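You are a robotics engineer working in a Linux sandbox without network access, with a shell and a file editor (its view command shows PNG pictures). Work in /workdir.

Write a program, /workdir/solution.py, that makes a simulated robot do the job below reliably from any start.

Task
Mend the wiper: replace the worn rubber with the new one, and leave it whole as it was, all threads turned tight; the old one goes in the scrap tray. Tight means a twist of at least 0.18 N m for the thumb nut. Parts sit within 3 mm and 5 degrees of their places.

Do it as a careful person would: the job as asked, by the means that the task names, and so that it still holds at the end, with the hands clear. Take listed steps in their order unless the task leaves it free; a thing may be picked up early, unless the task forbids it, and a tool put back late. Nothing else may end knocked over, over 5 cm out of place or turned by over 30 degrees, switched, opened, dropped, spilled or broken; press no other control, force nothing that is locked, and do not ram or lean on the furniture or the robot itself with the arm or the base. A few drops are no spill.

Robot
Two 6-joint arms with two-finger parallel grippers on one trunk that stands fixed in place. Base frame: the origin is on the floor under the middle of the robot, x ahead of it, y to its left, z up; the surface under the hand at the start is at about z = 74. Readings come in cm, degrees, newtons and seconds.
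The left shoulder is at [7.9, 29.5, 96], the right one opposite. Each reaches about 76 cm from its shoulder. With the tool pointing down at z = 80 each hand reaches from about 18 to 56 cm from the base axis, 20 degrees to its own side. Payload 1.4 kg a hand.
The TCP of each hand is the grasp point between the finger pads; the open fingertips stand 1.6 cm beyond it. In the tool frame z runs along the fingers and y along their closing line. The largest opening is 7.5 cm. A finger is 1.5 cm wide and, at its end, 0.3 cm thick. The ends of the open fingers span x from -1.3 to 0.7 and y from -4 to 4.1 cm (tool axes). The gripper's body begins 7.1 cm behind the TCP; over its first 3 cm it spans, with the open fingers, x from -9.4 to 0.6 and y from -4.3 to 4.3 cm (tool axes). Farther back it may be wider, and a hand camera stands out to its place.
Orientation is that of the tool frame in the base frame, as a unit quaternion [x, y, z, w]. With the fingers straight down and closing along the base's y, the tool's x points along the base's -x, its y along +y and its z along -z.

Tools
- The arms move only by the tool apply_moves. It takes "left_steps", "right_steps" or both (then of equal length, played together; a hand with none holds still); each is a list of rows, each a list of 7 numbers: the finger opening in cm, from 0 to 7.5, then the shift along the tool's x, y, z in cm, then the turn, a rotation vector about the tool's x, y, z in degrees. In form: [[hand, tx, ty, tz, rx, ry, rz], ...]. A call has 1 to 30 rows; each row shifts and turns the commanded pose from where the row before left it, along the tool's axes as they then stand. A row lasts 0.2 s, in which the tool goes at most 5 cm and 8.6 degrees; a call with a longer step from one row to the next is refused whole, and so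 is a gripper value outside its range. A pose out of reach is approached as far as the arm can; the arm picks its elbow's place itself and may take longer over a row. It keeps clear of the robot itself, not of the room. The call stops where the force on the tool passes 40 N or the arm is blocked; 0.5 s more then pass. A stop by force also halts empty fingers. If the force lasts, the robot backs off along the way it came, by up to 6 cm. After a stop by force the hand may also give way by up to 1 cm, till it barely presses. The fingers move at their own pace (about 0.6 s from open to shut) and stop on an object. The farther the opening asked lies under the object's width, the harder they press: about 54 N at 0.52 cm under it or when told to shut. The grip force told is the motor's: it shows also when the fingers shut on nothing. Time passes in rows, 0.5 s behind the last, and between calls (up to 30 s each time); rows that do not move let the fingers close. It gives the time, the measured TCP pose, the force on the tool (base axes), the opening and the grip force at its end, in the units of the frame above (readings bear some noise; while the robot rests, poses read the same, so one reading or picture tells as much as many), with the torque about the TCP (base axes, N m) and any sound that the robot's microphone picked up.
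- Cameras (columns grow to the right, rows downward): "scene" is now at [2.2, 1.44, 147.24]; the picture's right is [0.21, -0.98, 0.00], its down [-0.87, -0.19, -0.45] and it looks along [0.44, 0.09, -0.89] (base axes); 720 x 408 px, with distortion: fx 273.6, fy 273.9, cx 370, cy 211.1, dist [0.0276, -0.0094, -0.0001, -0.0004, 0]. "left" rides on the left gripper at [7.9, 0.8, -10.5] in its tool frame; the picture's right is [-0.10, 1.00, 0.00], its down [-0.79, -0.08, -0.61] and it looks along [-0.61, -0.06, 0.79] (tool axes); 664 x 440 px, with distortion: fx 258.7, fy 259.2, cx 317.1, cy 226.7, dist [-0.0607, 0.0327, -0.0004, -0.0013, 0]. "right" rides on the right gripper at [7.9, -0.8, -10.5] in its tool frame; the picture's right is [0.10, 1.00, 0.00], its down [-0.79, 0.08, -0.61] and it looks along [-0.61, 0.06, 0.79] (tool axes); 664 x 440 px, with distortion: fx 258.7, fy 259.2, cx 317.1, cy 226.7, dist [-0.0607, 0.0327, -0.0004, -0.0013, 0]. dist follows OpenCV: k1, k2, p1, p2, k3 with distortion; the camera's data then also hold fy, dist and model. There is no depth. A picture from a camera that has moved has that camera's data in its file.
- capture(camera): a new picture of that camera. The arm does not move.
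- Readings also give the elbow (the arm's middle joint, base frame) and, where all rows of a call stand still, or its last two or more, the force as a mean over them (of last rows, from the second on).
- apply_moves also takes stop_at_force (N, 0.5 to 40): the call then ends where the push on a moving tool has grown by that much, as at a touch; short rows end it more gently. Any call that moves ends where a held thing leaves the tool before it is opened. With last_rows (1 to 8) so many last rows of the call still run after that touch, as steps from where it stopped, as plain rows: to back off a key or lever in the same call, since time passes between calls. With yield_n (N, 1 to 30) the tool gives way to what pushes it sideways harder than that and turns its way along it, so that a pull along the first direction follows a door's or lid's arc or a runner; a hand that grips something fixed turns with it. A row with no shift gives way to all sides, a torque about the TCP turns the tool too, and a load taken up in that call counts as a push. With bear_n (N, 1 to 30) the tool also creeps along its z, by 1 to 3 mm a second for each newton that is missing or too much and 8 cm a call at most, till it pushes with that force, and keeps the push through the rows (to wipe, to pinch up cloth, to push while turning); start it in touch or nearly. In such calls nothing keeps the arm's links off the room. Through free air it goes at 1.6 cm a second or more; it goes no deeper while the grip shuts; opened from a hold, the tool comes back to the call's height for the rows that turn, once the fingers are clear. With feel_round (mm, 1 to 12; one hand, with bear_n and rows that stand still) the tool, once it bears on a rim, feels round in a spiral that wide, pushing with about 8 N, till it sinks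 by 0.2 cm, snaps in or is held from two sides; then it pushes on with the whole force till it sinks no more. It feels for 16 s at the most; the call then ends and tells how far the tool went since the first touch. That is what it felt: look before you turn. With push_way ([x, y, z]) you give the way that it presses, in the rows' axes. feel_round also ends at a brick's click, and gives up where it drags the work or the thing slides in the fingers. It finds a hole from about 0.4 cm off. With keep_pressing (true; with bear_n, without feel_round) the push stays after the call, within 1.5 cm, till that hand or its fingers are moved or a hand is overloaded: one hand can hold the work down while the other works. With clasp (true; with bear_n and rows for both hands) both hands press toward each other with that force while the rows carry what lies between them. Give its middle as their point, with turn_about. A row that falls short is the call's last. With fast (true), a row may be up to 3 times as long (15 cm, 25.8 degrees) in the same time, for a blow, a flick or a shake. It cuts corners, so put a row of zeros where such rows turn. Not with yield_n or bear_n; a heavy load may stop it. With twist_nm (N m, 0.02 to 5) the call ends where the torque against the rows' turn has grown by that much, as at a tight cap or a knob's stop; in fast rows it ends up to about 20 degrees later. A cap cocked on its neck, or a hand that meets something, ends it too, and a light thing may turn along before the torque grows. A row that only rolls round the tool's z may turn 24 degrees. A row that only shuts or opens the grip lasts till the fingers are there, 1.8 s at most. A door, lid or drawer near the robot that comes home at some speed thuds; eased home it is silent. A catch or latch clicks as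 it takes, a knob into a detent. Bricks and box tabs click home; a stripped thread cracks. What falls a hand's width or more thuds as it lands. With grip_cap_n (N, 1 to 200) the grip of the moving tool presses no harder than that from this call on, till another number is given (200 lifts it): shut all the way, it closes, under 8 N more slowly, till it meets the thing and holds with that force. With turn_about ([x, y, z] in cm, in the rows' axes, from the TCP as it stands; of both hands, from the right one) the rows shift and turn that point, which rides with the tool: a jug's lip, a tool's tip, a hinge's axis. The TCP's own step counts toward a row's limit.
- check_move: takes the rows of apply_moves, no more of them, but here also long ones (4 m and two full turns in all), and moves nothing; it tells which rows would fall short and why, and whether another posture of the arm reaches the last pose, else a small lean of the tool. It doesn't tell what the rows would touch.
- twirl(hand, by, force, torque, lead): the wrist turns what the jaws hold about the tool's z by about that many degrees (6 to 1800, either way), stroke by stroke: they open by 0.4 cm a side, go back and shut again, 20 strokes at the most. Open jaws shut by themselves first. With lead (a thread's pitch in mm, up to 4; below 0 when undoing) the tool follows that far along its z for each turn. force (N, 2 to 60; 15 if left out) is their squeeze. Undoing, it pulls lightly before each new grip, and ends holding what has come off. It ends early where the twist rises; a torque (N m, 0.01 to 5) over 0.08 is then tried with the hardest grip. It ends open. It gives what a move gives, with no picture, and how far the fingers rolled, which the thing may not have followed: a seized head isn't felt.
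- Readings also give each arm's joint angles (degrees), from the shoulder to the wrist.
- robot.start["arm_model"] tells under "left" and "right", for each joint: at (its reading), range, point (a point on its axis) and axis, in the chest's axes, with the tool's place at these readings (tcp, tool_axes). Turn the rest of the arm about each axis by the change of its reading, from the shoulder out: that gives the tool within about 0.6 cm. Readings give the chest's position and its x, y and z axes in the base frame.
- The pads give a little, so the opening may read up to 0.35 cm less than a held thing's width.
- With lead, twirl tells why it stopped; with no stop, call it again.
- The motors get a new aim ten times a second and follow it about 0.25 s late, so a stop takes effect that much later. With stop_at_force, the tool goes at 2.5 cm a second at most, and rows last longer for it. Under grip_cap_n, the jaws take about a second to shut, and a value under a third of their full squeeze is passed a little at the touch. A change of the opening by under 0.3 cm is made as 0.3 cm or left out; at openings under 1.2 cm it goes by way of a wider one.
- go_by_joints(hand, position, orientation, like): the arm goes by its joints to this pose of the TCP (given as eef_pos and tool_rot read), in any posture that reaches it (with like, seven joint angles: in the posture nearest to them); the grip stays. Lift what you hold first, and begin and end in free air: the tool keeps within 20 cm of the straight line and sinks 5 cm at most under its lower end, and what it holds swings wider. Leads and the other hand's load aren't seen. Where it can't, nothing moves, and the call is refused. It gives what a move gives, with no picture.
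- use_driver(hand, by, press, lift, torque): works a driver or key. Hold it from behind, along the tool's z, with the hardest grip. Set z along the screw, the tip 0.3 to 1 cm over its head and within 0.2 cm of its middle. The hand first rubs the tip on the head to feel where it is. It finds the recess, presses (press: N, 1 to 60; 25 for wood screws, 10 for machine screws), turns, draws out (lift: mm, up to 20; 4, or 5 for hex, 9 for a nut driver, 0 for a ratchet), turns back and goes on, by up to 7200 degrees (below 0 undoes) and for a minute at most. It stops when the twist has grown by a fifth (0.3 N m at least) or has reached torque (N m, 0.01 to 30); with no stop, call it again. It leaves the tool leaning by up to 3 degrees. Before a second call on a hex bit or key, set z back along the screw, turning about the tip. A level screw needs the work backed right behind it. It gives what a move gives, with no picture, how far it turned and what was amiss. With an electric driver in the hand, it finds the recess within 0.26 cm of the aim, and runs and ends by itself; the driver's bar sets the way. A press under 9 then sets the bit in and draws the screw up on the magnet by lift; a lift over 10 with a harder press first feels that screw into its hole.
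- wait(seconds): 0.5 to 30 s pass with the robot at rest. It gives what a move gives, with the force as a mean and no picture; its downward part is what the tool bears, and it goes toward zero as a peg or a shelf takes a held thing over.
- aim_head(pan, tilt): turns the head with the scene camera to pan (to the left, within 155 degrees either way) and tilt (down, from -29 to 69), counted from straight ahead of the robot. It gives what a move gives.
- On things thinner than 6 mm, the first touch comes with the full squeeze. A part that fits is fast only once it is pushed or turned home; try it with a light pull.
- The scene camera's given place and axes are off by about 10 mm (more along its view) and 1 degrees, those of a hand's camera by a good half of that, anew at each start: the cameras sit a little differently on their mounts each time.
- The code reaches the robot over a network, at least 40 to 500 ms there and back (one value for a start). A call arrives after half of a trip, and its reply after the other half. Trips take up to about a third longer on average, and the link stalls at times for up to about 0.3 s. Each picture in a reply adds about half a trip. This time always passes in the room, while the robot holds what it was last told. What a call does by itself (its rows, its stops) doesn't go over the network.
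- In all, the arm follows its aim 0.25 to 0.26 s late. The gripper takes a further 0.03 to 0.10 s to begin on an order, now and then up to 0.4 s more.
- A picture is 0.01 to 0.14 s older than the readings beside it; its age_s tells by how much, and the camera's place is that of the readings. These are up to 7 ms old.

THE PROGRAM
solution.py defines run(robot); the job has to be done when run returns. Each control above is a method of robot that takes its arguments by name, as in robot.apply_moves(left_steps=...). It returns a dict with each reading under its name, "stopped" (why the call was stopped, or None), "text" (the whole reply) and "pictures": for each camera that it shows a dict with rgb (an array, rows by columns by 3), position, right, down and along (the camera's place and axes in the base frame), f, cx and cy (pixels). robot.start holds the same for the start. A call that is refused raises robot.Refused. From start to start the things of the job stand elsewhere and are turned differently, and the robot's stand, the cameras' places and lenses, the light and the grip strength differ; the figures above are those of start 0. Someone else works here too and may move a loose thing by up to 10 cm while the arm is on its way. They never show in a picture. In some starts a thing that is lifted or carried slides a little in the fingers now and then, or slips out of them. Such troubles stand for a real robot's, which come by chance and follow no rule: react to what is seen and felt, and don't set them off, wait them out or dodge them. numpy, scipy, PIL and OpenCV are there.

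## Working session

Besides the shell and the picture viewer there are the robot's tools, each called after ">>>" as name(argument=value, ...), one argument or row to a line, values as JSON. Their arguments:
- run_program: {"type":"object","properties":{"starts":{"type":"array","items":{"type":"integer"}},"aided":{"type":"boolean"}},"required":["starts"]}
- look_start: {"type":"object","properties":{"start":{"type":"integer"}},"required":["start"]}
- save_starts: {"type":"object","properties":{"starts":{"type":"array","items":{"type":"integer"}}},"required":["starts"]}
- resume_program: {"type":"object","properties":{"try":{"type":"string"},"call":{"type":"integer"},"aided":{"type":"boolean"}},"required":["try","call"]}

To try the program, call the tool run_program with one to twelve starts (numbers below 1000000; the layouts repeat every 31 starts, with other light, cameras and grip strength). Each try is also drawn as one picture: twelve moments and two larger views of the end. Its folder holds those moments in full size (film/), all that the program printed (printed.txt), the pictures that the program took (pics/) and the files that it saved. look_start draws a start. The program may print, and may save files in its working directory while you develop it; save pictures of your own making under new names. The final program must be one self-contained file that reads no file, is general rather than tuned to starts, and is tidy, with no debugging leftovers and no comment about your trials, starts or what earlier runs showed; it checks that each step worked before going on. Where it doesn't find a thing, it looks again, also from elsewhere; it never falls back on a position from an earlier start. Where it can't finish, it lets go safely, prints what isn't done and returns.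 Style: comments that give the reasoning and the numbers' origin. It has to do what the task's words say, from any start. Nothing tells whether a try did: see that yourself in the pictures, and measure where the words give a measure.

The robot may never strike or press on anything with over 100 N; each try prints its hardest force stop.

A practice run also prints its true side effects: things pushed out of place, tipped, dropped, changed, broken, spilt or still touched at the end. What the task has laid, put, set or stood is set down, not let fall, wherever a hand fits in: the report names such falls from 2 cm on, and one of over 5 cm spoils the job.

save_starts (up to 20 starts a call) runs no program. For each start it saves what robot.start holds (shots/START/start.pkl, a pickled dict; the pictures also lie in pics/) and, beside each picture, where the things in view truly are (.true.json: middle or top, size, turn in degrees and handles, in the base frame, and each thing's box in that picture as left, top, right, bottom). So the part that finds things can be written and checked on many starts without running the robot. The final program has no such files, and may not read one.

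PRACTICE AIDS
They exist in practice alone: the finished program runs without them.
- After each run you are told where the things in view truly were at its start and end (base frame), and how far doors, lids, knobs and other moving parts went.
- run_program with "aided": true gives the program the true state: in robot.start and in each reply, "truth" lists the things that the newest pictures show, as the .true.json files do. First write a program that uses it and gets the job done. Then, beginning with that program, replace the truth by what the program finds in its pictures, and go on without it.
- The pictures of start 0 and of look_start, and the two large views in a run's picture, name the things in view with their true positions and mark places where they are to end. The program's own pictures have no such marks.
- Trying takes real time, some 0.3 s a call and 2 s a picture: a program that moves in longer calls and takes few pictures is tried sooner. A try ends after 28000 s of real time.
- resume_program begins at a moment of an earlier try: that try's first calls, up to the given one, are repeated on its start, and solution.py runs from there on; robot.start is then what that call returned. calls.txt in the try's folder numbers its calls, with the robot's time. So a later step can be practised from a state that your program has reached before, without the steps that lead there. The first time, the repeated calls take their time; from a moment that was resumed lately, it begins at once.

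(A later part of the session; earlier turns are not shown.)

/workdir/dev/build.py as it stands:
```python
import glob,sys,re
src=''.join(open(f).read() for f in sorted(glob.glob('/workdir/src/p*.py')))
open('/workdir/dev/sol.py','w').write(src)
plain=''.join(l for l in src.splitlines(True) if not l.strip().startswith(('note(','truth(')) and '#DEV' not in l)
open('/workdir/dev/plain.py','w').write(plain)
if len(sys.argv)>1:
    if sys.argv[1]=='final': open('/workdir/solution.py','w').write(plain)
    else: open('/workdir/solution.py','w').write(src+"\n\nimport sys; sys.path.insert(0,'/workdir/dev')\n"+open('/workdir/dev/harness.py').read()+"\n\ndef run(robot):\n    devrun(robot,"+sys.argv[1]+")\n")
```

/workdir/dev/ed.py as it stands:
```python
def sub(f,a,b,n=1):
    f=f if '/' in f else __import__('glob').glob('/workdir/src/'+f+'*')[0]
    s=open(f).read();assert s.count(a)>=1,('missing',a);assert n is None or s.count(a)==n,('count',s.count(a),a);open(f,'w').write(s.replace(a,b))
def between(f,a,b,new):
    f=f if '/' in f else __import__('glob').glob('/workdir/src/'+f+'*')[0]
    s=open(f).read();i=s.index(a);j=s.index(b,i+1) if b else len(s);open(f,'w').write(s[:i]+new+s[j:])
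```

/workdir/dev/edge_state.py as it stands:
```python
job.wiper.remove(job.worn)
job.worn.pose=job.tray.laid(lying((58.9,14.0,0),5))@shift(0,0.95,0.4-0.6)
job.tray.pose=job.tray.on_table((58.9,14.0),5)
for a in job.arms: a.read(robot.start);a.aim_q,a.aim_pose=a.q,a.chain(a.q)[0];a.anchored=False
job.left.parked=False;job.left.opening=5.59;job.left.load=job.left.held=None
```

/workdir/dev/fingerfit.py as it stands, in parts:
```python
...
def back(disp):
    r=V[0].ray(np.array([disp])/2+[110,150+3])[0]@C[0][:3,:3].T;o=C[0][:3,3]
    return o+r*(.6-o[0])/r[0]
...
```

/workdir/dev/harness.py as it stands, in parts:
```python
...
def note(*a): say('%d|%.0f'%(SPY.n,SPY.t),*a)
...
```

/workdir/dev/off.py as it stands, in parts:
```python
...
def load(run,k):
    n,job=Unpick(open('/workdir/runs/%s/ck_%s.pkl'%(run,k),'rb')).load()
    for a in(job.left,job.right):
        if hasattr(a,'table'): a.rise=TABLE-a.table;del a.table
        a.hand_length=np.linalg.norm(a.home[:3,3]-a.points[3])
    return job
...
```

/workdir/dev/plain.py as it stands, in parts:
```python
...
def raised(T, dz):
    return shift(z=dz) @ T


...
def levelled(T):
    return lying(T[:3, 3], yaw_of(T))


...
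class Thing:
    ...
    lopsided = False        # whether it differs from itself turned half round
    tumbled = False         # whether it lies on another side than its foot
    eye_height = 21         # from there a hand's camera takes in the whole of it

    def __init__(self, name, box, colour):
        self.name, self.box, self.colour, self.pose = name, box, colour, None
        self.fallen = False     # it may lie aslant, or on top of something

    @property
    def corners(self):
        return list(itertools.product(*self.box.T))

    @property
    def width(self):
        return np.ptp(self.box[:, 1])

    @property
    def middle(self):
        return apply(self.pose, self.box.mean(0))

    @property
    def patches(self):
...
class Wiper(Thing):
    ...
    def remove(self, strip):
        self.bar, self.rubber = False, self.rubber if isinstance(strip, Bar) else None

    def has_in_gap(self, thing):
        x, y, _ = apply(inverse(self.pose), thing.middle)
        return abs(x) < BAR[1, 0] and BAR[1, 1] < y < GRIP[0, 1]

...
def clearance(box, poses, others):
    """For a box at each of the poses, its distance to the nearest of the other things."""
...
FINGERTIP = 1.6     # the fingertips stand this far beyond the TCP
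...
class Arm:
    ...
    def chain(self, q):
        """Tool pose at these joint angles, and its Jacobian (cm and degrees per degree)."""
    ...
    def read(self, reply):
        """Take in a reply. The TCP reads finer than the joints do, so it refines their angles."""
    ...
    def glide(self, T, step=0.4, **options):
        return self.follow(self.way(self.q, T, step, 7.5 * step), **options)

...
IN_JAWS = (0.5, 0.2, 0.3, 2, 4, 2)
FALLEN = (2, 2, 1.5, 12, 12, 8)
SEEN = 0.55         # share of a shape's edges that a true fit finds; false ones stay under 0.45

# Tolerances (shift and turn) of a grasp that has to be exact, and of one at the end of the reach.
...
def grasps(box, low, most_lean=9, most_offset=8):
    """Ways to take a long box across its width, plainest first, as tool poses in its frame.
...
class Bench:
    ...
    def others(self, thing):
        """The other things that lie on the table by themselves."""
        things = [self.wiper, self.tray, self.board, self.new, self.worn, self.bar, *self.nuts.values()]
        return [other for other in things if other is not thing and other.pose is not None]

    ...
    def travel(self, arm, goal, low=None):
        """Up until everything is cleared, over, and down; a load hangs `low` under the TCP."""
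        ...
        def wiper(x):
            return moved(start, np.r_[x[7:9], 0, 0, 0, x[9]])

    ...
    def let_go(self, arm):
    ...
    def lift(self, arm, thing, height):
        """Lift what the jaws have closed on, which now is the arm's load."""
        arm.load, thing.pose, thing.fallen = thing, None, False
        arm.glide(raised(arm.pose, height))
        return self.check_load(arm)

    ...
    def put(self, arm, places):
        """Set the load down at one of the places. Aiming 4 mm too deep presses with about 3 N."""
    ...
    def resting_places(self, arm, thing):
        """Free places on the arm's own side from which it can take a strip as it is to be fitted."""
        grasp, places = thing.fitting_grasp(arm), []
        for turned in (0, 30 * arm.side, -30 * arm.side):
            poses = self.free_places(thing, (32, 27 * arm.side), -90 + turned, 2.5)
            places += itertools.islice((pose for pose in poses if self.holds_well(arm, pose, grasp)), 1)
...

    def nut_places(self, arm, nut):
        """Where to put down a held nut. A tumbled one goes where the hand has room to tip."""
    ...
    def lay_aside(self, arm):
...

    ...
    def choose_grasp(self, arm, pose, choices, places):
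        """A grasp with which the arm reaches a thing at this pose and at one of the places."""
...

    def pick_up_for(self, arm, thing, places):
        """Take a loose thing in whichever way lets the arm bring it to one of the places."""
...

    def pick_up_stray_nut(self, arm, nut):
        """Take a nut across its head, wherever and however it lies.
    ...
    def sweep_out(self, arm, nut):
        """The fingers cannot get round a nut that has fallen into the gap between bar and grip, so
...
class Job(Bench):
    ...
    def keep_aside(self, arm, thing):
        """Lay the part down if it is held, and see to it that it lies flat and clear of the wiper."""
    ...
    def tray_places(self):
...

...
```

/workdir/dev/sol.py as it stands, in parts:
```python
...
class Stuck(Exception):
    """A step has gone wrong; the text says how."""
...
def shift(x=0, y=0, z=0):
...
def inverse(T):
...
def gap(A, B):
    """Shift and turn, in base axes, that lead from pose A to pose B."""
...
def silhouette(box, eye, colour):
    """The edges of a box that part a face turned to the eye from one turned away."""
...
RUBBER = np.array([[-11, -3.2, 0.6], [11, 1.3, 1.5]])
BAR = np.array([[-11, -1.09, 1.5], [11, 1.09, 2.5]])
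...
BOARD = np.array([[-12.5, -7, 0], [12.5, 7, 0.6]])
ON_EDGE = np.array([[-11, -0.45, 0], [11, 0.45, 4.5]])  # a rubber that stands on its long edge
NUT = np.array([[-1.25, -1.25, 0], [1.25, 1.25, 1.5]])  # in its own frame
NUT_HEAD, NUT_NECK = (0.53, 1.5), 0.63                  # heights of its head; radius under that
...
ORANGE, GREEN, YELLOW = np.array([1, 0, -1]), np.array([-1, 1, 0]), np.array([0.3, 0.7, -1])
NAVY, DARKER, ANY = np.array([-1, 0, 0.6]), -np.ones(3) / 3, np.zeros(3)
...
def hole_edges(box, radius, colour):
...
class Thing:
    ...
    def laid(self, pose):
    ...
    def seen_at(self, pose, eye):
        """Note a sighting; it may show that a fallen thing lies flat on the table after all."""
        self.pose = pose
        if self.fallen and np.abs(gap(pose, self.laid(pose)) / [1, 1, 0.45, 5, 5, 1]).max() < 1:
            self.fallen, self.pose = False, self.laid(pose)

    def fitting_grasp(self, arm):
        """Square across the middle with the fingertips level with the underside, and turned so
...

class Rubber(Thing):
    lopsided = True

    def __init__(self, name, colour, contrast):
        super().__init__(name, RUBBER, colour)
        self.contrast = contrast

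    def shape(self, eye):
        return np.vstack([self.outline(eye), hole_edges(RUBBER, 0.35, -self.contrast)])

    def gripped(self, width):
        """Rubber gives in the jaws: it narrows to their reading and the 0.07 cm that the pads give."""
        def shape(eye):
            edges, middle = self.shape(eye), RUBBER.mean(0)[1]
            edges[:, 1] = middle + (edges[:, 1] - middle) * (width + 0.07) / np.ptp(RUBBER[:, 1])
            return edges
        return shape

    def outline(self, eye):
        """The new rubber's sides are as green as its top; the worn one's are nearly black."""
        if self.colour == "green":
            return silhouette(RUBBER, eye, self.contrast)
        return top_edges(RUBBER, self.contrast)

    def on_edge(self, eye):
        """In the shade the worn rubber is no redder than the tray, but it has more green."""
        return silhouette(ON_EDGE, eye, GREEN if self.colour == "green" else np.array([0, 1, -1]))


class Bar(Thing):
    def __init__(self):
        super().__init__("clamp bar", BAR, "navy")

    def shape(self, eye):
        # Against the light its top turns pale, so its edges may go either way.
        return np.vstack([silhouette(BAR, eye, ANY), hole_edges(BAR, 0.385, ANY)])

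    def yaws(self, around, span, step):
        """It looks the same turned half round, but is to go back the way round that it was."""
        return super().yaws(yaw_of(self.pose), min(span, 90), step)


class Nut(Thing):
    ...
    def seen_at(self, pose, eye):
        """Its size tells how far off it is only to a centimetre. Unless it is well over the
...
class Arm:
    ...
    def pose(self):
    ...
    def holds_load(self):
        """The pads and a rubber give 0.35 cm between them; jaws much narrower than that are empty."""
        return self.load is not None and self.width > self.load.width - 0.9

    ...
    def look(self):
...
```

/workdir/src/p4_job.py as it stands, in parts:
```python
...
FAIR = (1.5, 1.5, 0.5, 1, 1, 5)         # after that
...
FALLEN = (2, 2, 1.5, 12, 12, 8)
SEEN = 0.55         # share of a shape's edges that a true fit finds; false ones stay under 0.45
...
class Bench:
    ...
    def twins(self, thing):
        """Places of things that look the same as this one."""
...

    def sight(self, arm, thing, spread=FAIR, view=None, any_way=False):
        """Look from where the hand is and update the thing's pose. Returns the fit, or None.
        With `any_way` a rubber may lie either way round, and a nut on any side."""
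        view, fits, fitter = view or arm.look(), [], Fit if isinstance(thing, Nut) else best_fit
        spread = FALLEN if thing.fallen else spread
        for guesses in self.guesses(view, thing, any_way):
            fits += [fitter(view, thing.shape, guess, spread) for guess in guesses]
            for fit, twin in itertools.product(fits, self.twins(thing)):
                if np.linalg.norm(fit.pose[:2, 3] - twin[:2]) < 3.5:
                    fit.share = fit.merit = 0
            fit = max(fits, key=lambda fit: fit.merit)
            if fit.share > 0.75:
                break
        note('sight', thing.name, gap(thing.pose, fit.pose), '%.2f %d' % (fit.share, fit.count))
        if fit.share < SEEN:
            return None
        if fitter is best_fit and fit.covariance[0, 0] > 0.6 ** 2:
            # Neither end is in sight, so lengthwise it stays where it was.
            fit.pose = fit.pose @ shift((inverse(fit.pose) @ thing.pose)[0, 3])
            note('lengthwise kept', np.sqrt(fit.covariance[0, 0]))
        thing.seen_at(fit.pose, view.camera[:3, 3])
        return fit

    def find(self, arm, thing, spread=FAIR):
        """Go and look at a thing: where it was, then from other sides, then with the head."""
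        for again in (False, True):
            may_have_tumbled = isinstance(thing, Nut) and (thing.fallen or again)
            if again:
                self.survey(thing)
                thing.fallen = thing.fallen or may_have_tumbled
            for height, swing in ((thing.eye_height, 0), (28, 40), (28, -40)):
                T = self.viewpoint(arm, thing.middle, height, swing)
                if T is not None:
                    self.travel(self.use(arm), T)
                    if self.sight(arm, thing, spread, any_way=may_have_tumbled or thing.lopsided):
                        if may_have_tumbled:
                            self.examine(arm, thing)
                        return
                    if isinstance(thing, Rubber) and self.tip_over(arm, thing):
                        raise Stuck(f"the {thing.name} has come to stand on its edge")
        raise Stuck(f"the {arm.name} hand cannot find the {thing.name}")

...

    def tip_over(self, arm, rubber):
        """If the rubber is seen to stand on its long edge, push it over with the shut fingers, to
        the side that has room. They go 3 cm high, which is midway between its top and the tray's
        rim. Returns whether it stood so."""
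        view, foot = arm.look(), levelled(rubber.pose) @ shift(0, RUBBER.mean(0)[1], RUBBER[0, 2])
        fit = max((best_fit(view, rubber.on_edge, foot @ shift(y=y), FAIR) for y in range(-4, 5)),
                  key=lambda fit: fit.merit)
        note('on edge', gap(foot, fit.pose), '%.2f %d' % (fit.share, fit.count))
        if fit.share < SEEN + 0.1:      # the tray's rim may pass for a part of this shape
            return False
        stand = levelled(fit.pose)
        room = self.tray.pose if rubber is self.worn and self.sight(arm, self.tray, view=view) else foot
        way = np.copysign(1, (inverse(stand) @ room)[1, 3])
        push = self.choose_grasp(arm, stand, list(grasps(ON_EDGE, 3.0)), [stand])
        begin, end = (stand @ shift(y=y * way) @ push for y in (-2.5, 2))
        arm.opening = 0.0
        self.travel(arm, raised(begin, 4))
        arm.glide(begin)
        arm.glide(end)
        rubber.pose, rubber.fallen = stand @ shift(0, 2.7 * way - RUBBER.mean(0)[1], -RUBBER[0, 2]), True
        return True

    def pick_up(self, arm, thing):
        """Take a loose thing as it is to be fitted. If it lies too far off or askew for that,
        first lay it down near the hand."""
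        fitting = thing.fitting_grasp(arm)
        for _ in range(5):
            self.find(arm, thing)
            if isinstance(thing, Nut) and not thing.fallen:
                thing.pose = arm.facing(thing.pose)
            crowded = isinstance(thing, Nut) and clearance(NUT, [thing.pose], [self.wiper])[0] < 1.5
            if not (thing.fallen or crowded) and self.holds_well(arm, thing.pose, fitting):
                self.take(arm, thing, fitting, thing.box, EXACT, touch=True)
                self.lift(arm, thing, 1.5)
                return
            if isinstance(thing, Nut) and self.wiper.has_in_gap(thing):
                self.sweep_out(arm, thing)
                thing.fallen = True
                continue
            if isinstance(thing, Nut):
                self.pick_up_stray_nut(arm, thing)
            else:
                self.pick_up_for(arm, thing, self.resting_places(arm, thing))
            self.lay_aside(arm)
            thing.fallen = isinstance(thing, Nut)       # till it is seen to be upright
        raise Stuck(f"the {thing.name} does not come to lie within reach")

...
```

View /tmp/m.png

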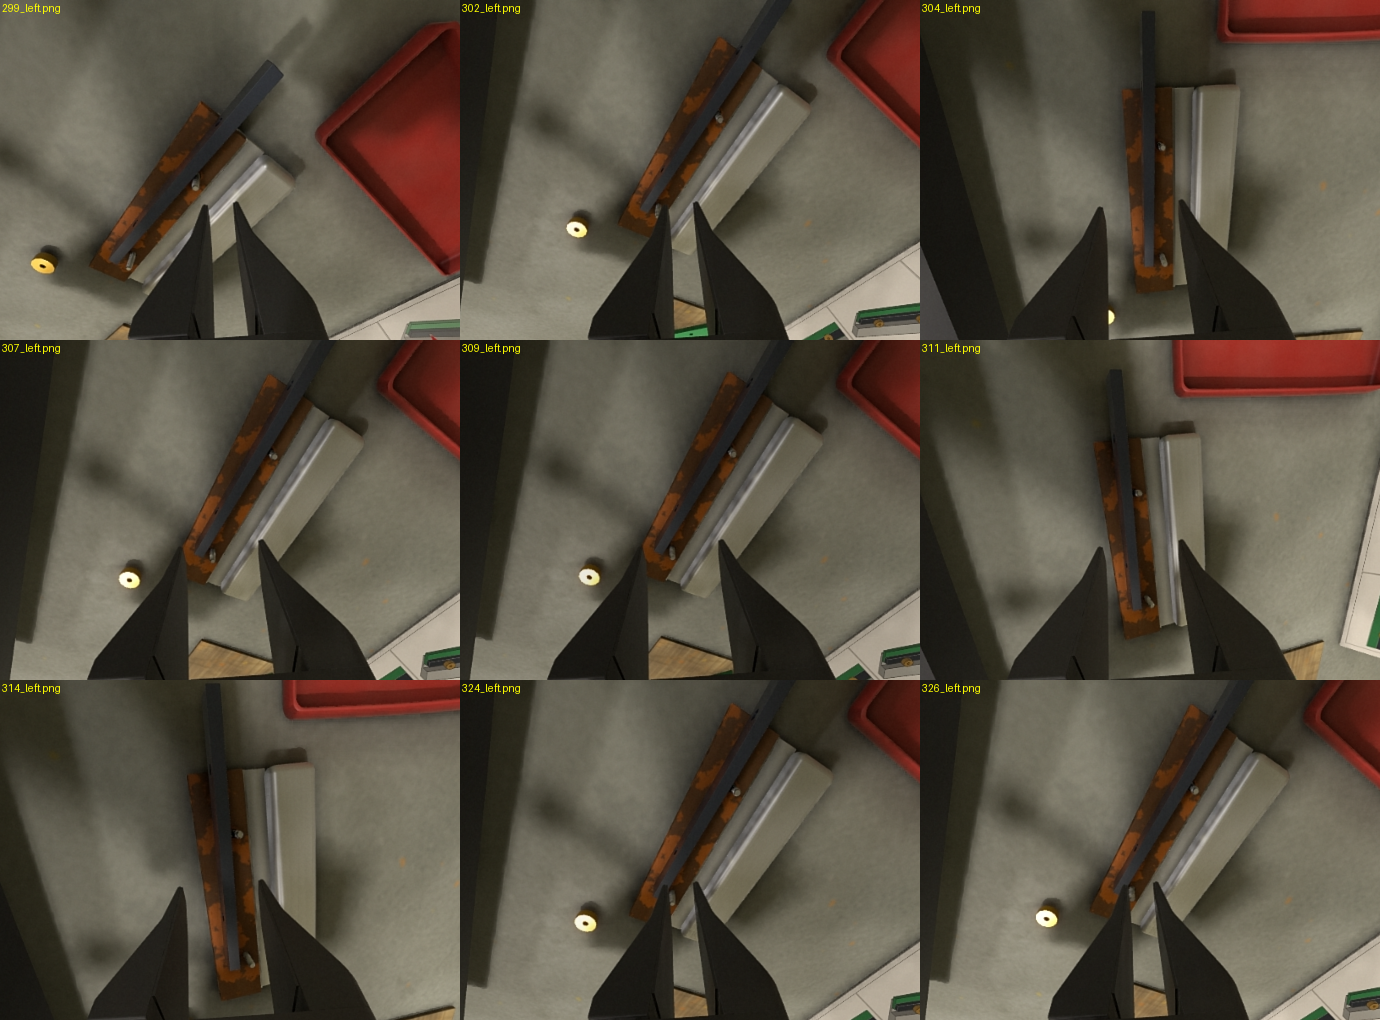

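```bash
cd /workdir/dev && cp -r ../src src_086 && python3 - <<'EOF'
from ed import *
sub('p2','''ON_EDGE = np.array([[-11, -0.45, 0], [11, 0.45, 4.5]])  # a rubber that stands on its long edge
''','')
sub('p2','''
    def on_edge(self, eye):
        """In the shade the worn rubber is no redder than the tray, but it has more green."""
        return silhouette(ON_EDGE, eye, GREEN if self.colour == "green" else np.array([0, 1, -1]))
''','')
sub('p2','''        self.pose = pose
        if self.fallen and np.abs(gap(pose, self.laid(pose)) / [1, 1, 0.45, 5, 5, 1]).max() < 1:
''','''        self.pose = pose
        if self.tumbled:
            self.fallen = True
        elif self.fallen and np.abs(gap(pose, self.laid(pose)) / [1, 1, 0.45, 5, 5, 1]).max() < 1:
''')
sub('p2','''class Rubber(Thing):
    lopsided = True
''','''class Strip(Thing):
    """A rubber or the bar. On a long edge it keeps its level frame, and gets a box to match."""

    def roll(self):
        """From flat to standing on edge, or back."""
        (x0, _, z), (x1, _, _) = self.box
        y, half = self.box.mean(0)[1], self.face / 2
        self.box = np.array([[x0, y - half, z], [x1, y + half, z + self.width]])
        self.tumbled = not self.tumbled

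    def likenesses(self, pose, any_way):
        """On edge it shows a side too, which shifts its patch of colour by up to a centimetre."""
        return [pose @ shift(y=y) for y in (-1, 0, 1)] if self.tumbled else super().likenesses(pose, any_way)


class Rubber(Strip):
    lopsided = True
''')
sub('p2','''    def shape(self, eye):
        return np.vstack([self.outline(eye), hole_edges(RUBBER, 0.35, -self.contrast)])
''','''    def shape(self, eye):
        if self.tumbled:        # in the shade the worn one is no redder than the tray, but has more green
            return silhouette(self.box, eye, GREEN if self.colour == "green" else np.array([0, 1, -1]))
        return np.vstack([self.outline(eye), hole_edges(RUBBER, 0.35, -self.contrast)])
''')
sub('p2','(width + 0.07) / np.ptp(RUBBER[:, 1])','(width + 0.07) / self.width')
sub('p2','class Bar(Thing):','class Bar(Strip):')
sub('p2','''        return np.vstack([silhouette(BAR, eye, ANY), hole_edges(BAR, 0.385, ANY)])
''','''        outline = silhouette(self.box, eye, ANY)
        return outline if self.tumbled else np.vstack([outline, hole_edges(BAR, 0.385, ANY)])
''')
sub('p3','self.width > self.load.width - 0.9','self.width > max(self.load.width - 0.9, 0.3)')
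between('p4','    def sight(self, arm, thing','    def find(self','''    def match(self, view, thing, spread, any_way):
        """The best fit of a thing's shape to a view."""
        fits, fitter = [], Fit if isinstance(thing, Nut) else best_fit
        for guesses in self.guesses(view, thing, any_way):
            fits += [fitter(view, thing.shape, guess, spread) for guess in guesses]
            for fit, twin in itertools.product(fits, self.twins(thing)):
                if np.linalg.norm(fit.pose[:2, 3] - twin[:2]) < 3.5:
                    fit.share = fit.merit = 0
            fit = max(fits, key=lambda fit: fit.merit)
            if fit.share > 0.75:
                break
        return fit

    def sight(self, arm, thing, spread=FAIR, view=None, any_way=False):
        """Look from where the hand is and update the thing's pose. Returns the fit, or None.
        With `any_way` a rubber may lie either way round, and a nut on any side. A strip that has
        fallen, or does not look as it should, is tried both flat and on edge."""
        view, spread = view or arm.look(), FALLEN if thing.fallen else spread
        fit = self.match(view, thing, spread, any_way)
        if isinstance(thing, Strip) and (thing.fallen or fit.share < SEEN):
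            thing.roll()
            rolled = self.match(view, thing, spread, any_way)
            note('rolled to', 'edge' if thing.tumbled else 'flat', '%.2f %d against %.2f %d' % (rolled.share, rolled.merit, fit.share, fit.merit))
            if rolled.share > SEEN and rolled.merit > fit.merit:
                fit = rolled
            else:
                thing.roll()
        note('sight', thing.name, gap(thing.pose, fit.pose), '%.2f %d' % (fit.share, fit.count))
        if fit.share < SEEN:
            return None
        if not isinstance(thing, Nut) and fit.covariance[0, 0] > 0.6 ** 2:
            # Neither end is in sight, so lengthwise it stays where it was.
            fit.pose = fit.pose @ shift((inverse(fit.pose) @ thing.pose)[0, 3])
            note('lengthwise kept', np.sqrt(fit.covariance[0, 0]))
        thing.seen_at(fit.pose, view.camera[:3, 3])
        return fit

''')
sub('p4','''                    if isinstance(thing, Rubber) and self.tip_over(arm, thing):
                        raise Stuck(f"the {thing.name} has come to stand on its edge")
''','')
between('p4','    def tip_over(self','    def pick_up(self','')
EOF
grep -n "def take" -A32 ../src/p4_job.py; grep -n "def lay_aside" -A6 ../src/p4_job.py; grep -n "def pick_up_for" -A10 ../src/p4_job.py;  grep -n "def pick_up(" -A30 ../src/p4_job.py; grep -n "def scrap_worn" -A16 ../src/p5_job.py
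```

```text
269:    def take(self, arm, thing, grasp, box, within, force=FULL_GRIP, touch=False, spread=FAIR):
270-        """Close the jaws on this box of a thing, with two looks at it on the way down."""
271-        width = np.ptp(box[:, 1])
272-        arm.opening = width + ROOM
273-        for height in (6, 2):
274-            if not arm.reaches(raised(thing.pose @ grasp, height), LEAST_ELBOW):
275-                raise Stuck(f"the {thing.name} lies out of the {arm.name} arm's reach")
276-            self.travel(self.use(arm), raised(thing.pose @ grasp, height))
277-            before = thing.middle
278-            if not self.sight(arm, thing, spread):
279-                raise Stuck(f"the {thing.name} is no longer where it was")
280-        if np.linalg.norm(thing.middle - before) > 1.5:
281-            raise Stuck(f"the {thing.name} has just been moved")
282-        arm.glide(raised(thing.pose @ grasp, HOVER * touch))
283-        if touch:
284-            self.touch_down(arm, thing, grasp, within)
285-        else:
286-            arm.settle(thing.pose @ grasp, within)
287-        arm.grip(force)
288-        note('took', thing.name, arm.width, gap(thing.pose @ grasp, arm.pose))
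289-        if abs(arm.width - width) > 0.45:
290-            raise Stuck(f"the {arm.name} hand has missed the {thing.name}")
291-        arm.held = inverse(arm.pose) @ thing.pose
292-
293-    def touch_down(self, arm, thing, grasp, within):
294-        """Land the open fingertips beside the thing. That tells its height, and with the height
295-        known one picture tells its place; if that is off, land anew."""
296-        for again in range(3):
297-            if again:
298-                arm.nod(HOVER)
299-            thing.pose = raised(thing.pose, arm.land(np.eye(4), thing.pose @ grasp, within))
300-            if not self.sight(arm, thing, TOUCHED):
301-                thing.fallen = True
384:    def lay_aside(self, arm):
385-        places = self.nut_places if isinstance(arm.load, Nut) else self.resting_places
386-        self.put(arm, places(arm, arm.load))
387-
388-    def one_of(self, choices, lack):
389-        """The best of the choices; after mishaps a later one, so as not to repeat them."""
390-        return first(list(itertools.islice(choices, self.mishaps + 1))[::-1], lack)
399:    def pick_up_for(self, arm, thing, places):
400-        """Take a loose thing in whichever way lets the arm bring it to one of the places."""
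401-        choices = grasps(thing.box, thing.box[0, 2] + 0.2 * thing.fallen)
402-        grasp = self.choose_grasp(arm, thing.pose, choices, places)
403-        note('stage', to_vector(grasp))
404-        self.take(arm, thing, grasp, thing.box, ROUGH, touch=not thing.fallen)
405-        self.lift(arm, thing, 1.5)
406-
407-    def pick_up_stray_nut(self, arm, nut):
408-        """Take a nut across its head, wherever and however it lies.
409-
450:    def pick_up(self, arm, thing):
451-        """Take a loose thing as it is to be fitted. If it lies too far off or askew for that,
452-        first lay it down near the hand."""
453-        fitting = thing.fitting_grasp(arm)
454-        for _ in range(5):
455-            self.find(arm, thing)
456-            if isinstance(thing, Nut) and not thing.fallen:
457-                thing.pose = arm.facing(thing.pose)
458-            crowded = isinstance(thing, Nut) and clearance(NUT, [thing.pose], [self.wiper])[0] < 1.5
459-            if not (thing.fallen or crowded) and self.holds_well(arm, thing.pose, fitting):
460-                self.take(arm, thing, fitting, thing.box, EXACT, touch=True)
461-                self.lift(arm, thing, 1.5)
462-                return
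463-            if isinstance(thing, Nut) and self.wiper.has_in_gap(thing):
464-                self.sweep_out(arm, thing)
465-                thing.fallen = True
466-                continue
467-            if isinstance(thing, Nut):
468-                self.pick_up_stray_nut(arm, thing)
469-            else:
470-                self.pick_up_for(arm, thing, self.resting_places(arm, thing))
471-            self.lay_aside(arm)
472-            thing.fallen = isinstance(thing, Nut)       # till it is seen to be upright
473-        raise Stuck(f"the {thing.name} does not come to lie within reach")
474-
475-    def free_hands(self):
476-        """After a mishap: set down what is still held, and note where a lost thing has fallen."""
477-        for arm in self.arms:
478-            if arm.holds_load:
479-                with contextlib.suppress(Stuck, self.robot.Refused):
480-                    self.lay_aside(arm)
313:    def scrap_worn_rubber(self):
314-        arm = self.left
315-        if self.wiper.rubber is self.worn:
316-            self.find(arm, self.tray)
317-            self.find_wiper(arm)
318-            choices = grasps(RUBBER, RIDGE + 0.12 + 0.05 * self.mishaps, 0, 4)
319-            grasp = self.choose_grasp(arm, self.wiper.pose, choices, self.tray_places())
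320-            self.take_off_strip(arm, self.worn, grasp)
321-        elif self.in_tray(arm):
322-            return
323-        else:
324-            self.pick_up_for(arm, self.worn, self.tray_places())
325-        self.carry(arm, raised(self.reachable(arm, self.tray_places()), CARRY - TRAY_FLOOR))
326-        before, seen = self.tray.middle, self.sight(arm, self.tray, view=self.check_load(arm))
327-        if not seen or np.linalg.norm(self.tray.middle - before) > 2:
328-            raise Stuck("the scrap tray is no longer where it was")
329-        self.put(arm, self.tray_places())
```

```bash
cd /workdir/dev && python3 - <<'EOF'
from ed import *
sub('p4','''        if abs(arm.width - width) > 0.45:
            raise Stuck(f"the {arm.name} hand has missed the {thing.name}")
''','''        if isinstance(thing, Strip):        # the jaws tell best whether it is flat or on edge
            if thing.fallen and abs(arm.width - thing.face) < 0.3:
                thing.roll()
            width = thing.width
        if abs(arm.width - width) > 0.45:
            raise Stuck(f"the {arm.name} hand has missed the {thing.name}")
''')
sub('p4','''        places = self.nut_places if isinstance(arm.load, Nut) else self.resting_places
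        self.put(arm, places(arm, arm.load))
''','''        thing = arm.load
        self.put(arm, self.nut_places(arm, thing) if isinstance(thing, Nut) else self.resting_places(arm, thing))
        if isinstance(thing, Strip) and thing.tumbled:
            self.tip_over(arm, thing)

    def tip_over(self, arm, strip):
        """Push over a strip that stands on edge, with the shut fingers and to the side that has
        more room. They meet it 0.8 cm under its top, and so pass over it once it lies."""
        push = self.choose_grasp(arm, strip.pose, grasps(strip.box, strip.box[1, 2] - 0.8), [strip.pose])
        falls = [strip.pose @ shift(y=way * (strip.width + strip.face) / 2) for way in (-1, 1)]
        side = clearance(strip.box, falls, self.others(strip)).argmax()
        begin, end = (strip.pose @ shift(y=y * (2 * side - 1)) @ push for y in (-2.5, 1.5))
        arm.opening = 0.0
        self.travel(arm, raised(begin, 3))
        arm.glide(begin)
        arm.glide(end)
        strip.roll()
        strip.pose = falls[side]
        self.let_go(arm)
''')
sub('p4','''        """Take a loose thing in whichever way lets the arm bring it to one of the places."""
        choices = grasps(thing.box, thing.box[0, 2] + 0.2 * thing.fallen)
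''','''        """Take a loose strip in whichever way lets the arm bring it to one of the places. One
        that stands on edge is taken by its top, which keeps the hand's body clear of it."""
        choices = grasps(thing.box, max(thing.box[0, 2] + 0.2 * thing.fallen, thing.box[1, 2] - FINGERTIP))
''')
between('p4','''                self.lift(arm, thing, 1.5)
                return
''','''        raise Stuck(f"the {thing.name} does not come to lie''','''                self.lift(arm, thing, 1.5)
                if not thing.tumbled:
                    return
            elif not isinstance(thing, Nut):
                self.pick_up_for(arm, thing, self.resting_places(arm, thing))
            elif self.wiper.has_in_gap(thing):
                self.sweep_out(arm, thing)
            else:
                self.pick_up_stray_nut(arm, thing)
            if arm.load:
                self.lay_aside(arm)
            thing.fallen = thing.fallen or isinstance(thing, Nut)       # till it is seen to be upright
''')
sub('p4','''first lay it down near the hand."""''','''first lay it down near the hand, the right way up."""''')
sub('p5','''        else:
            self.pick_up_for(arm, self.worn, self.tray_places())
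''','''        else:
            if self.worn.tumbled:
                self.keep_aside(arm, self.worn)
            self.pick_up_for(arm, self.worn, self.tray_places())
''')
sub('p4','''        self.put(arm, self.nut_places(arm, thing) if isinstance(thing, Nut) else self.resting_places(arm, thing))
''','''        self.put(arm, (self.nut_places if isinstance(thing, Nut) else self.resting_places)(arm, thing))
''')
sub('p2','''        return [pose @ shift(y=y) for y in (-1, 0, 1)] if self.tumbled else super().likenesses(pose, any_way)
''','''        if self.tumbled:
            return [pose @ shift(y=y) for y in (-1, 0, 1)]
        return super().likenesses(pose, any_way)
''')
EOF
cd ..; python3 dev/build.py "first=6,last=6,ckpt='083_start4036',before=open('/workdir/dev/edge_state.py').read()"; cd dev; python3 lint.py plain.py
```

```text
undefined set()
no attr set()
unused ['run']
long []
```

>>> resume_program(
  try="075_start4036",
  call=277,
  aided=true,
)

```text
start 4036: the program ran to its end; ended at 893 s after 98 calls; force stops 0; side effects: none; picture: runs/087_start4036/film.png
truly, at the start (base frame, cm): wiper handle middle [43.3, -11.6, 75.8], turned -111.0 degrees; new rubber middle [47.4, -31.6, 75.0], turned -6.0 degrees; clamp bar middle [40.5, -10.5, 76.0], turned -111.0 degrees; thumb nut middle [42.7, -5.0, 77.2], turned -111.0 degrees; thumb nut middle [38.3, -16.1, 77.2], turned -111.0 degrees; worn rubber middle [39.6, -10.2, 75.0], turned -111.0 degrees; scrap top [58.7, 14.1, 74.4], turned -84.0 degrees; scrap tray middle [58.7, 14.1, 75.1], turned -84.0 degrees; spare rubber board middle [57.8, -34.9, 74.3], turned -92.0 degrees
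truly, at the end (base frame, cm): wiper handle middle [35.6, 0.0, 75.8], turned -91.0 degrees; new rubber middle [47.4, -31.6, 75.0], turned -6.0 degrees; clamp bar middle [34.0, 27.0, 74.5], turned -90.0 degrees; thumb nut middle [28.2, 16.8, 74.7], turned -98.0 degrees; thumb nut middle [28.9, -16.6, 74.7], turned -126.0 degrees; worn rubber middle [58.6, 14.4, 76.6], turned 6.0 degrees; scrap top [58.9, 15.0, 74.4], turned -87.0 degrees; spare rubber board middle [57.8, -34.9, 74.3], turned -92.0 degrees; scrap tray middle [58.9, 15.0, 75.1], turned -87.0 degrees
Trying again, because the left arm cannot reach that far.
Trying again, because the worn rubber has just been moved.
Trying again, because the worn rubber has just been moved.
Trying again, because the left arm does not reach far enough.
Trying again, because the left arm does not reach far enough.
Trying again, because the left arm does not reach far enough.
Trying again, because the left arm does not reach far enough.
Trying again, because the left arm does not reach far enough.
Trying again, because the left arm does not reach far enough.
GAVE UP 6 the left arm does not reach far enough
```

```bash
cd /workdir && cat runs/087*/notes.txt | cut -c1-170; python3 dev/build.py "last=4"
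```

```text
246|0 == 6 put the worn rubber in the scrap tray
249|529 rolled to edge 0.79 49 against 0.34 11
249|529 sight worn rubber [-0.1   0.29 -0.14  0.01  0.04  1.  ] 0.79 63
250|529 sight scrap tray [ 0.3   0.91 -0.05 -0.11  0.19 -1.6 ] 0.85 76
250|529 in tray [11.44  1.55  4.85]
   T; wiper [35.6, 0.0, 75.8] y-91 t0; worn  [58.6, 14.4, 76.6] y6 t90; scrap [58.9, 15.0, 75.1] y-87 t0
252|533 rolled to flat 0.46 19 against 0.86 59
252|533 sight worn rubber [ 0.05 -0.07  0.1  -0.53 -0.06 -0.38] 0.86 69
   T; wiper [35.6, 0.0, 75.8] y-91 t0; worn  [58.6, 14.4, 76.6] y6 t90
254|539 rolled to flat 0.46 19 against 0.88 61
254|539 sight worn rubber [  3.13  -1.67  -0.92 -19.95   6.71  -1.44] 0.88 70
254|539 stage [ -2.8   -0.95   5.19   0.   150.     0.  ]
256|546 rolled to flat 0.43 19 against 0.90 42
256|546 sight worn rubber [-0.18  0.43 -0.41  5.22 -3.01  0.83] 0.90 47
256|546 lengthwise kept 1.7287354549466627
258|553 rolled to flat 0.69 15 against 0.85 39
258|553 sight worn rubber [   0.37   -0.64    0.42   -8.83  -21.65 -178.03] 0.85 46
258|553 lengthwise kept 1.6780686679995012
258|553 TROUBLE Stuck('the left arm cannot reach that far') play:935 < ease:978 < follow:1004 < glide:1007 < take:1383 < pick_up_for:1527 < pick_up:1588 < keep_aside:1885
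262|566 rolled to flat 0.39 13 against 0.87 48
262|566 sight worn rubber [ -1.8   -2.35  -0.19 -18.8   -9.81   2.17] 0.87 55
263|566 sight scrap tray [-0.14 -0.32 -0.03 -0.08 -0.4  -0.28] 0.94 60
263|566 in tray [11.64  3.96  4.5 ]
   T; wiper [35.6, 0.0, 75.8] y-91 t0; worn  [58.6, 14.4, 76.6] y6 t90; scrap [58.9, 15.0, 75.1] y-87 t0
265|574 rolled to flat 0.53 21 against 0.90 39
265|574 sight worn rubber [ 0.56  0.55 -0.19  3.35 -3.37  1.17] 0.90 44
   T; wiper [35.6, 0.0, 75.8] y-91 t0; worn  [58.6, 14.4, 76.6] y6 t90
267|580 rolled to flat 0.44 14 against 0.86 32
267|580 sight worn rubber [ 3.22  0.63  0.38  0.67 -6.75  2.3 ] 0.86 38
267|580 stage [   0.55   -0.95    5.21 -177.27    0.     31.26]
269|586 rolled to flat 0.35 12 against 0.87 33
269|586 sight worn rubber [-1.33  1.02 -1.49  5.38 12.48 -4.03] 0.87 39
269|586 lengthwise kept 1.3340767630596426
271|593 rolled to flat 0.58 15 against 0.74 27
271|593 sight worn rubber [-3.4   0.11  2.18  8.26  6.69 -0.05] 0.74 37
271|593 lengthwise kept 1.4603842041264254
271|593 TROUBLE Stuck('the worn rubber has just been moved') take:1382 < pick_up_for:1527 < pick_up:1588 < keep_aside:1885 < scrap_worn_rubber:1936
275|610 rolled to flat 0.46 21 against 0.80 51
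275|610 sight worn rubber [ -2.51  -2.95   0.21 -27.61  12.01  -3.27] 0.80 64
275|610 lengthwise kept 0.7292421030118963
276|610 sight scrap tray [ 0.46 -0.17 -0.35  0.29 -0.06 -0.09] 0.91 82
276|610 in tray [15.87  4.16  6.55]
   T; wiper [35.6, 0.0, 75.8] y-91 t0; worn  [58.6, 14.4, 76.6] y6 t90; scrap [58.9, 15.0, 75.1] y-87 t0
278|619 rolled to flat 0.49 25 against 0.90 58
278|619 sight worn rubber [ 2.75  0.23 -0.73  1.27  1.6  -0.45] 0.90 65
278|619 lengthwise kept 1.0466207862258012
   T; wiper [35.6, 0.0, 75.8] y-91 t0; worn  [58.6, 14.4, 76.6] y6 t90
280|626 rolled to flat 0.43 19 against 0.86 59
280|626 sight worn rubber [-2.35 -0.28 -0.18  0.93 -4.05  1.51] 0.86 69
280|626 lengthwise kept 0.6653928843236352
280|626 stage [   4.8    -1.02    5.26 -171.06   -1.2    45.84]
282|636 rolled to flat 0.55 24 against 0.80 27
282|636 sight worn rubber [-3.94  0.94  0.71  2.52  5.83 -0.55] 0.80 35
282|636 lengthwise kept 1.8034470472369573
284|644 rolled to flat 0.44 13 against 0.76 46
284|644 sight worn rubber [  0.78  -2.15  -2.93  -4.44  21.88 -10.62] 0.76 61
284|644 lengthwise kept 1.2011854157495547
284|644 TROUBLE Stuck('the worn rubber has just been moved') take:1382 < pick_up_for:1527 < pick_up:1588 < keep_aside:1885 < scrap_worn_rubber:1936
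288|658 rolled to flat 0.49 22 against 0.82 54
288|658 sight worn rubber [ 1.87 -0.62 -1.03 -0.91 -1.28  0.64] 0.82 66
288|658 lengthwise kept 1.4093987985651812
289|658 sight scrap tray [-0.19  0.24  0.31 -0.55  0.57  0.22] 0.91 84
289|658 in tray [14.3   6.9   9.39]
   T; wiper [35.6, 0.0, 75.8] y-91 t0; worn  [58.6, 14.4, 76.6] y6 t90; scrap [58.9, 15.0, 75.1] y-87 t0
291|666 rolled to flat 0.62 31 against 0.93 68
291|666 sight worn rubber [ 2.93 -0.48 -0.97 -1.89 -5.82  2.37] 0.93 74
291|666 lengthwise kept 0.7436893756455576
   T; wiper [35.6, 0.0, 75.8] y-91 t0; worn  [58.6, 14.4, 76.6] y6 t90
293|673 rolled to flat 0.55 31 against 0.93 68
293|673 sight worn rubber [ 2.17 -0.28 -1.61  0.33  2.21 -0.61] 0.93 74
293|673 TROUBLE Stuck('the left arm does not reach far enough') first:27 < one_of:1512 < choose_grasp:1516 < pick_up_for:1525 < pick_up:1588 < keep_aside:1885 < scrap_wor
296|694 rolled to flat 0.45 19 against 0.90 64
296|694 sight worn rubber [ 1.28 -0.09 -1.55  1.41  0.9  -0.22] 0.90 72
296|694 lengthwise kept 1.603560834942624
297|694 sight scrap tray [-0.33  0.28 -0.03  0.4  -0.35 -0.2 ] 0.94 67
297|694 in tray [17.04  7.09 10.44]
   T; wiper [35.6, 0.0, 75.8] y-91 t0; worn  [58.6, 14.4, 76.6] y6 t90; scrap [58.9, 15.0, 75.1] y-87 t0
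299|701 rolled to flat 0.40 16 against 0.89 63
299|701 sight worn rubber [ 0.   -0.03 -0.01  0.39 -0.07 -0.23] 0.89 71
   T; wiper [35.6, 0.0, 75.8] y-91 t0; worn  [58.6, 14.4, 76.6] y6 t90
301|706 rolled to flat 0.46 21 against 0.91 66
301|706 sight worn rubber [-0.51  0.17  0.51  0.49  0.12 -0.29] 0.91 73
301|706 lengthwise kept 0.897247264185749
301|706 TROUBLE Stuck('the left arm does not reach far enough') first:27 < one_of:1512 < choose_grasp:1516 < pick_up_for:1525 < pick_up:1588 < keep_aside:1885 < scrap_wor
304|727 rolled to flat 0.48 21 against 0.89 63
304|727 sight worn rubber [ 0.06 -0.08 -0.14 -0.47 -0.42  0.35] 0.89 71
304|727 lengthwise kept 0.6205422300676002
305|727 sight scrap tray [-0.01 -0.02  0.03 -0.07 -0.08 -0.01] 0.90 64
305|727 in tray [17.09  7.09 10.42]
   T; wiper [35.6, 0.0, 75.8] y-91 t0; worn  [58.6, 14.4, 76.6] y6 t90; scrap [58.9, 15.0, 75.1] y-87 t0
307|734 rolled to flat 0.48 20 against 0.91 66
307|734 sight worn rubber [ 1.93 -0.38 -1.26  0.04  0.82 -0.46] 0.91 73
307|734 lengthwise kept 1.2172242059289553
   T; wiper [35.6, 0.0, 75.8] y-91 t0; worn  [58.6, 14.4, 76.6] y6 t90
309|741 rolled to flat 0.52 24 against 0.86 59
309|741 sight worn rubber [ 0.43 -0.29 -0.62 -0.01 -1.45  0.67] 0.86 69
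309|741 lengthwise kept 0.6735812974051266
309|741 TROUBLE Stuck('the left arm does not reach far enough') first:27 < one_of:1512 < choose_grasp:1516 < pick_up_for:1525 < pick_up:1588 < keep_aside:1885 < scrap_wor
312|763 rolled to flat 0.54 24 against 0.91 66
312|763 sight worn rubber [ 0.21 -0.17  0.04 -0.8   0.25 -0.11] 0.91 73
312|763 lengthwise kept 0.9737162366758053
313|763 sight scrap tray [ 0.07 -0.11  0.03 -0.16  0.01 -0.08] 0.93 67
313|763 in tray [17.    7.23 10.38]
   T; wiper [35.6, 0.0, 75.8] y-91 t0; worn  [58.6, 14.4, 76.6] y6 t90; scrap [58.9, 15.0, 75.1] y-87 t0
315|769 rolled to flat 0.46 21 against 0.90 64
315|769 sight worn rubber [ 0.59 -0.24 -0.48  0.03 -0.44  0.24] 0.90 72
315|769 lengthwise kept 0.6719558598849795
   T; wiper [35.6, 0.0, 75.8] y-91 t0; worn  [58.6, 14.4, 76.6] y6 t90
317|776 rolled to flat 0.44 17 against 0.90 64
317|776 sight worn rubber [-0.71 -1.11 -2.   -1.13  9.79 -4.91] 0.90 72
317|776 lengthwise kept 0.6774717741696569
317|776 TROUBLE Stuck('the left arm does not reach far enough') first:27 < one_of:1512 < choose_grasp:1516 < pick_up_for:1525 < pick_up:1588 < keep_aside:1885 < scrap_wor
320|798 rolled to flat 0.35 12 against 0.71 38
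320|798 sight worn rubber [  0.25   0.67   2.1    0.15 -19.47   9.47] 0.71 55
320|798 lengthwise kept 0.8862401816452271
321|798 sight scrap tray [ 0.23 -0.06 -0.1  -0.25  0.37 -0.18] 0.93 71
321|798 in tray [16.4   6.73  7.94]
   T; wiper [35.6, 0.0, 75.8] y-91 t0; worn  [58.6, 14.4, 76.6] y6 t90; scrap [58.9, 15.0, 75.1] y-87 t0
323|808 rolled to flat 0.38 13 against 0.84 56
323|808 sight worn rubber [ -3.05  -1.02  -1.53  -2.67  21.89 -11.04] 0.84 67
323|808 lengthwise kept 0.9467107684032348
   T; wiper [35.6, 0.0, 75.8] y-91 t0; worn  [58.6, 14.4, 76.6] y6 t90
325|813 rolled to flat 0.39 14 against 0.86 59
325|813 sight worn rubber [-2.17 -0.63 -0.53  0.19  1.58  0.4 ] 0.86 69
325|813 TROUBLE Stuck('the left arm does not reach far enough') first:27 < one_of:1512 < choose_grasp:1516 < pick_up_for:1525 < pick_up:1588 < keep_aside:1885 < scrap_wor
328|833 rolled to flat 0.63 24 against 0.85 57
328|833 sight worn rubber [-2.22  2.83  1.54 11.81 -1.43 -0.36] 0.85 68
329|833 sight scrap tray [-0.29 -0.12 -0.02  0.35 -0.35 -0.03] 0.92 55
329|833 in tray [ 9.1   5.57 12.52]
   T; wiper [35.6, 0.0, 75.8] y-91 t0; worn  [58.6, 14.4, 76.6] y6 t90; scrap [58.9, 15.0, 75.1] y-87 t0
331|839 rolled to flat 0.23 5 against 0.88 61
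331|839 sight worn rubber [-0.04 -0.62 -0.87 -2.67  4.44 -1.59] 0.88 70
   T; wiper [35.6, 0.0, 75.8] y-91 t0; worn  [58.6, 14.4, 76.6] y6 t90
333|843 rolled to flat 0.48 14 against 0.82 54
333|843 sight worn rubber [-0.59 -0.46 -0.34 -1.49  2.85 -0.23] 0.82 66
333|843 TROUBLE Stuck('the left arm does not reach far enough') first:27 < one_of:1512 < choose_grasp:1516 < pick_up_for:1525 < pick_up:1588 < keep_aside:1885 < scrap_wor
336|862 rolled to flat 0.20 2 against 0.89 60
336|862 sight worn rubber [ 0.66 -0.45 -0.59 -1.33  0.11  0.87] 0.89 68
337|862 sight scrap tray [ 0.05  0.05  0.09 -0.31  0.18  0.06] 0.89 74
337|862 in tray [ 8.01  7.93 15.27]
   T; wiper [35.6, 0.0, 75.8] y-91 t0; worn  [58.6, 14.4, 76.6] y6 t90; scrap [58.9, 15.0, 75.1] y-87 t0
339|866 rolled to flat 0.25 5 against 0.76 46
339|866 sight worn rubber [-0.56  0.08 -0.81  1.5   5.18 -2.05] 0.76 61
   T; wiper [35.6, 0.0, 75.8] y-91 t0; worn  [58.6, 14.4, 76.6] y6 t90
341|871 rolled to flat 0.35 8 against 0.84 55
341|871 sight worn rubber [ 1.64 -0.18 -0.49 -0.29 -5.63  2.52] 0.84 66
341|871 TROUBLE Stuck('the left arm does not reach far enough') first:27 < one_of:1512 < choose_grasp:1516 < pick_up_for:1525 < pick_up:1588 < keep_aside:1885 < scrap_wor
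341|871 GAVE UP
344|893 == end 6
```

>>> run_program(
  starts=[4064],
  aided=true,
)

```text
start 4064: the program ran to its end; ended at 436 s after 238 calls; force stops 0; side effects: none; picture: runs/088_start4064/film.png
truly, at the start (base frame, cm): wiper handle middle [41.7, -9.3, 75.8], turned -52.0 degrees; new rubber middle [50.1, -38.6, 75.0], turned 51.0 degrees; clamp bar middle [39.3, -11.1, 76.0], turned -52.0 degrees; thumb nut middle [35.6, -6.4, 77.2], turned -52.0 degrees; thumb nut middle [43.0, -15.8, 77.2], turned -52.0 degrees; worn rubber middle [38.6, -11.7, 75.0], turned -52.0 degrees; scrap top [51.4, 15.1, 74.4], turned -90.0 degrees; spare rubber board middle [52.3, -33.4, 74.3], turned -90.0 degrees; scrap tray middle [51.4, 15.1, 75.1], turned -90.0 degrees
truly, at the end (base frame, cm): wiper handle middle [36.4, -4.6, 75.8], turned -89.0 degrees; new rubber middle [50.1, -38.6, 75.0], turned 51.0 degrees; clamp bar middle [33.4, -4.7, 76.0], turned -89.0 degrees; thumb nut middle [29.0, 17.2, 74.7], turned -98.0 degrees; thumb nut middle [25.5, -16.9, 74.7], turned -120.0 degrees; worn rubber middle [32.4, -4.7, 75.0], turned -89.0 degrees; scrap top [51.4, 15.1, 74.4], turned -90.0 degrees; scrap tray middle [51.4, 15.1, 75.1], turned -90.0 degrees; spare rubber board middle [52.3, -33.4, 74.3], turned -90.0 degrees
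```

```bash
cd /workdir && cp dev/final_086.py solution.py; ls runs/088*
```

```text
calls.txt
ck_0.pkl
ck_1.pkl
ck_2.pkl
ck_3.pkl
ck_4.pkl
ck_5.pkl
film
film.png
log.pkl
notes.txt
pics
printed.txt
solution.py
```

```bash
cd /workdir/dev && python3 - <<'EOF'
from ed import *
sub('p4','''FALLEN = (2, 2, 1.5, 12, 12, 8)
''','''FALLEN = (2, 2, 1.5, 12, 12, 8)
ON_EDGE = (2, 2, 0.7, 1.5, 1.5, 8)      # a strip stays on edge only where it stands level
''')
sub('p4','''        fits, fitter = [], Fit if isinstance(thing, Nut) else best_fit
''','''        fits, fitter = [], Fit if isinstance(thing, Nut) else best_fit
        spread = ON_EDGE if thing.on_edge else FALLEN if thing.fallen else spread
''')
sub('p4','''        view, spread = view or arm.look(), FALLEN if thing.fallen else spread
''','''        view = view or arm.look()
''')
sub('p4','if isinstance(thing, Strip) and thing.tumbled:','if thing.on_edge:')
sub('p5','if self.worn.tumbled:','if self.worn.on_edge:')
sub('p2','''        if self.tumbled:
            self.fallen = True
        elif''','''        if self.on_edge:
            self.fallen, self.pose = True, levelled(pose)
        elif''')
sub('p2','''    @property
    def corners(self):''','''    @property
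    def on_edge(self):
        return self.tumbled and isinstance(self, Strip)

    @property
    def corners(self):''')
sub('p2','''        if self.tumbled:
            return [pose @ shift(y=y) for y in (-1, 0, 1)]''','''        if self.on_edge:
            return [levelled(pose) @ shift(y=y) for y in (-1, 0, 1)]''')
sub('p2','if self.tumbled:        # in the shade','if self.on_edge:        # in the shade')
sub('p2','return outline if self.tumbled else','return outline if self.on_edge else')
EOF
cat > bar_state.py <<'EOF'
job.wiper.remove(job.bar)
job.bar.pose=job.bar.laid(job.wiper.pose@shift(-4.5,-1));job.bar.fallen=True
for a in job.arms: a.read(robot.start);a.aim_q,a.aim_pose=a.q,a.chain(a.q)[0];a.anchored=False
job.left.parked=False;job.left.opening=1.4;job.left.load=job.left.held=None
EOF
cd ..; python3 dev/build.py "first=6,last=6,ckpt='083_start4036',before=open('/workdir/dev/edge_state.py').read()"; cd dev; python3 lint.py plain.py
```

```text
undefined set()
no attr set()
unused ['run']
long []
```

>>> resume_program(
  try="075_start4036",
  call=277,
  aided=true,
)

```text
start 4036: the program ran to its end; ended at 708 s after 107 calls; force stops 0; side effects: none; picture: runs/089_start4036/film.png
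truly, at the start (base frame, cm): wiper handle middle [43.3, -11.6, 75.8], turned -111.0 degrees; new rubber middle [47.4, -31.6, 75.0], turned -6.0 degrees; clamp bar middle [40.5, -10.5, 76.0], turned -111.0 degrees; thumb nut middle [42.7, -5.0, 77.2], turned -111.0 degrees; thumb nut middle [38.3, -16.1, 77.2], turned -111.0 degrees; worn rubber middle [39.6, -10.2, 75.0], turned -111.0 degrees; scrap top [58.7, 14.1, 74.4], turned -84.0 degrees; scrap tray middle [58.7, 14.1, 75.1], turned -84.0 degrees; spare rubber board middle [57.8, -34.9, 74.3], turned -92.0 degrees
truly, at the end (base frame, cm): wiper handle middle [35.6, 0.0, 75.8], turned -91.0 degrees; new rubber middle [47.4, -31.6, 75.0], turned -6.0 degrees; clamp bar middle [34.0, 27.0, 74.5], turned -90.0 degrees; thumb nut middle [28.2, 16.8, 74.7], turned -98.0 degrees; thumb nut middle [28.9, -16.6, 74.7], turned -126.0 degrees; worn rubber middle [59.0, 14.8, 74.8], turned -177.0 degrees; scrap top [59.0, 15.0, 74.4], turned -87.0 degrees; scrap tray middle [59.0, 15.0, 75.1], turned -87.0 degrees; spare rubber board middle [57.8, -34.9, 74.3], turned -92.0 degrees; wiper leaflet middle [83.5, -7.5, 87.3], turned -90.0 degrees
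```

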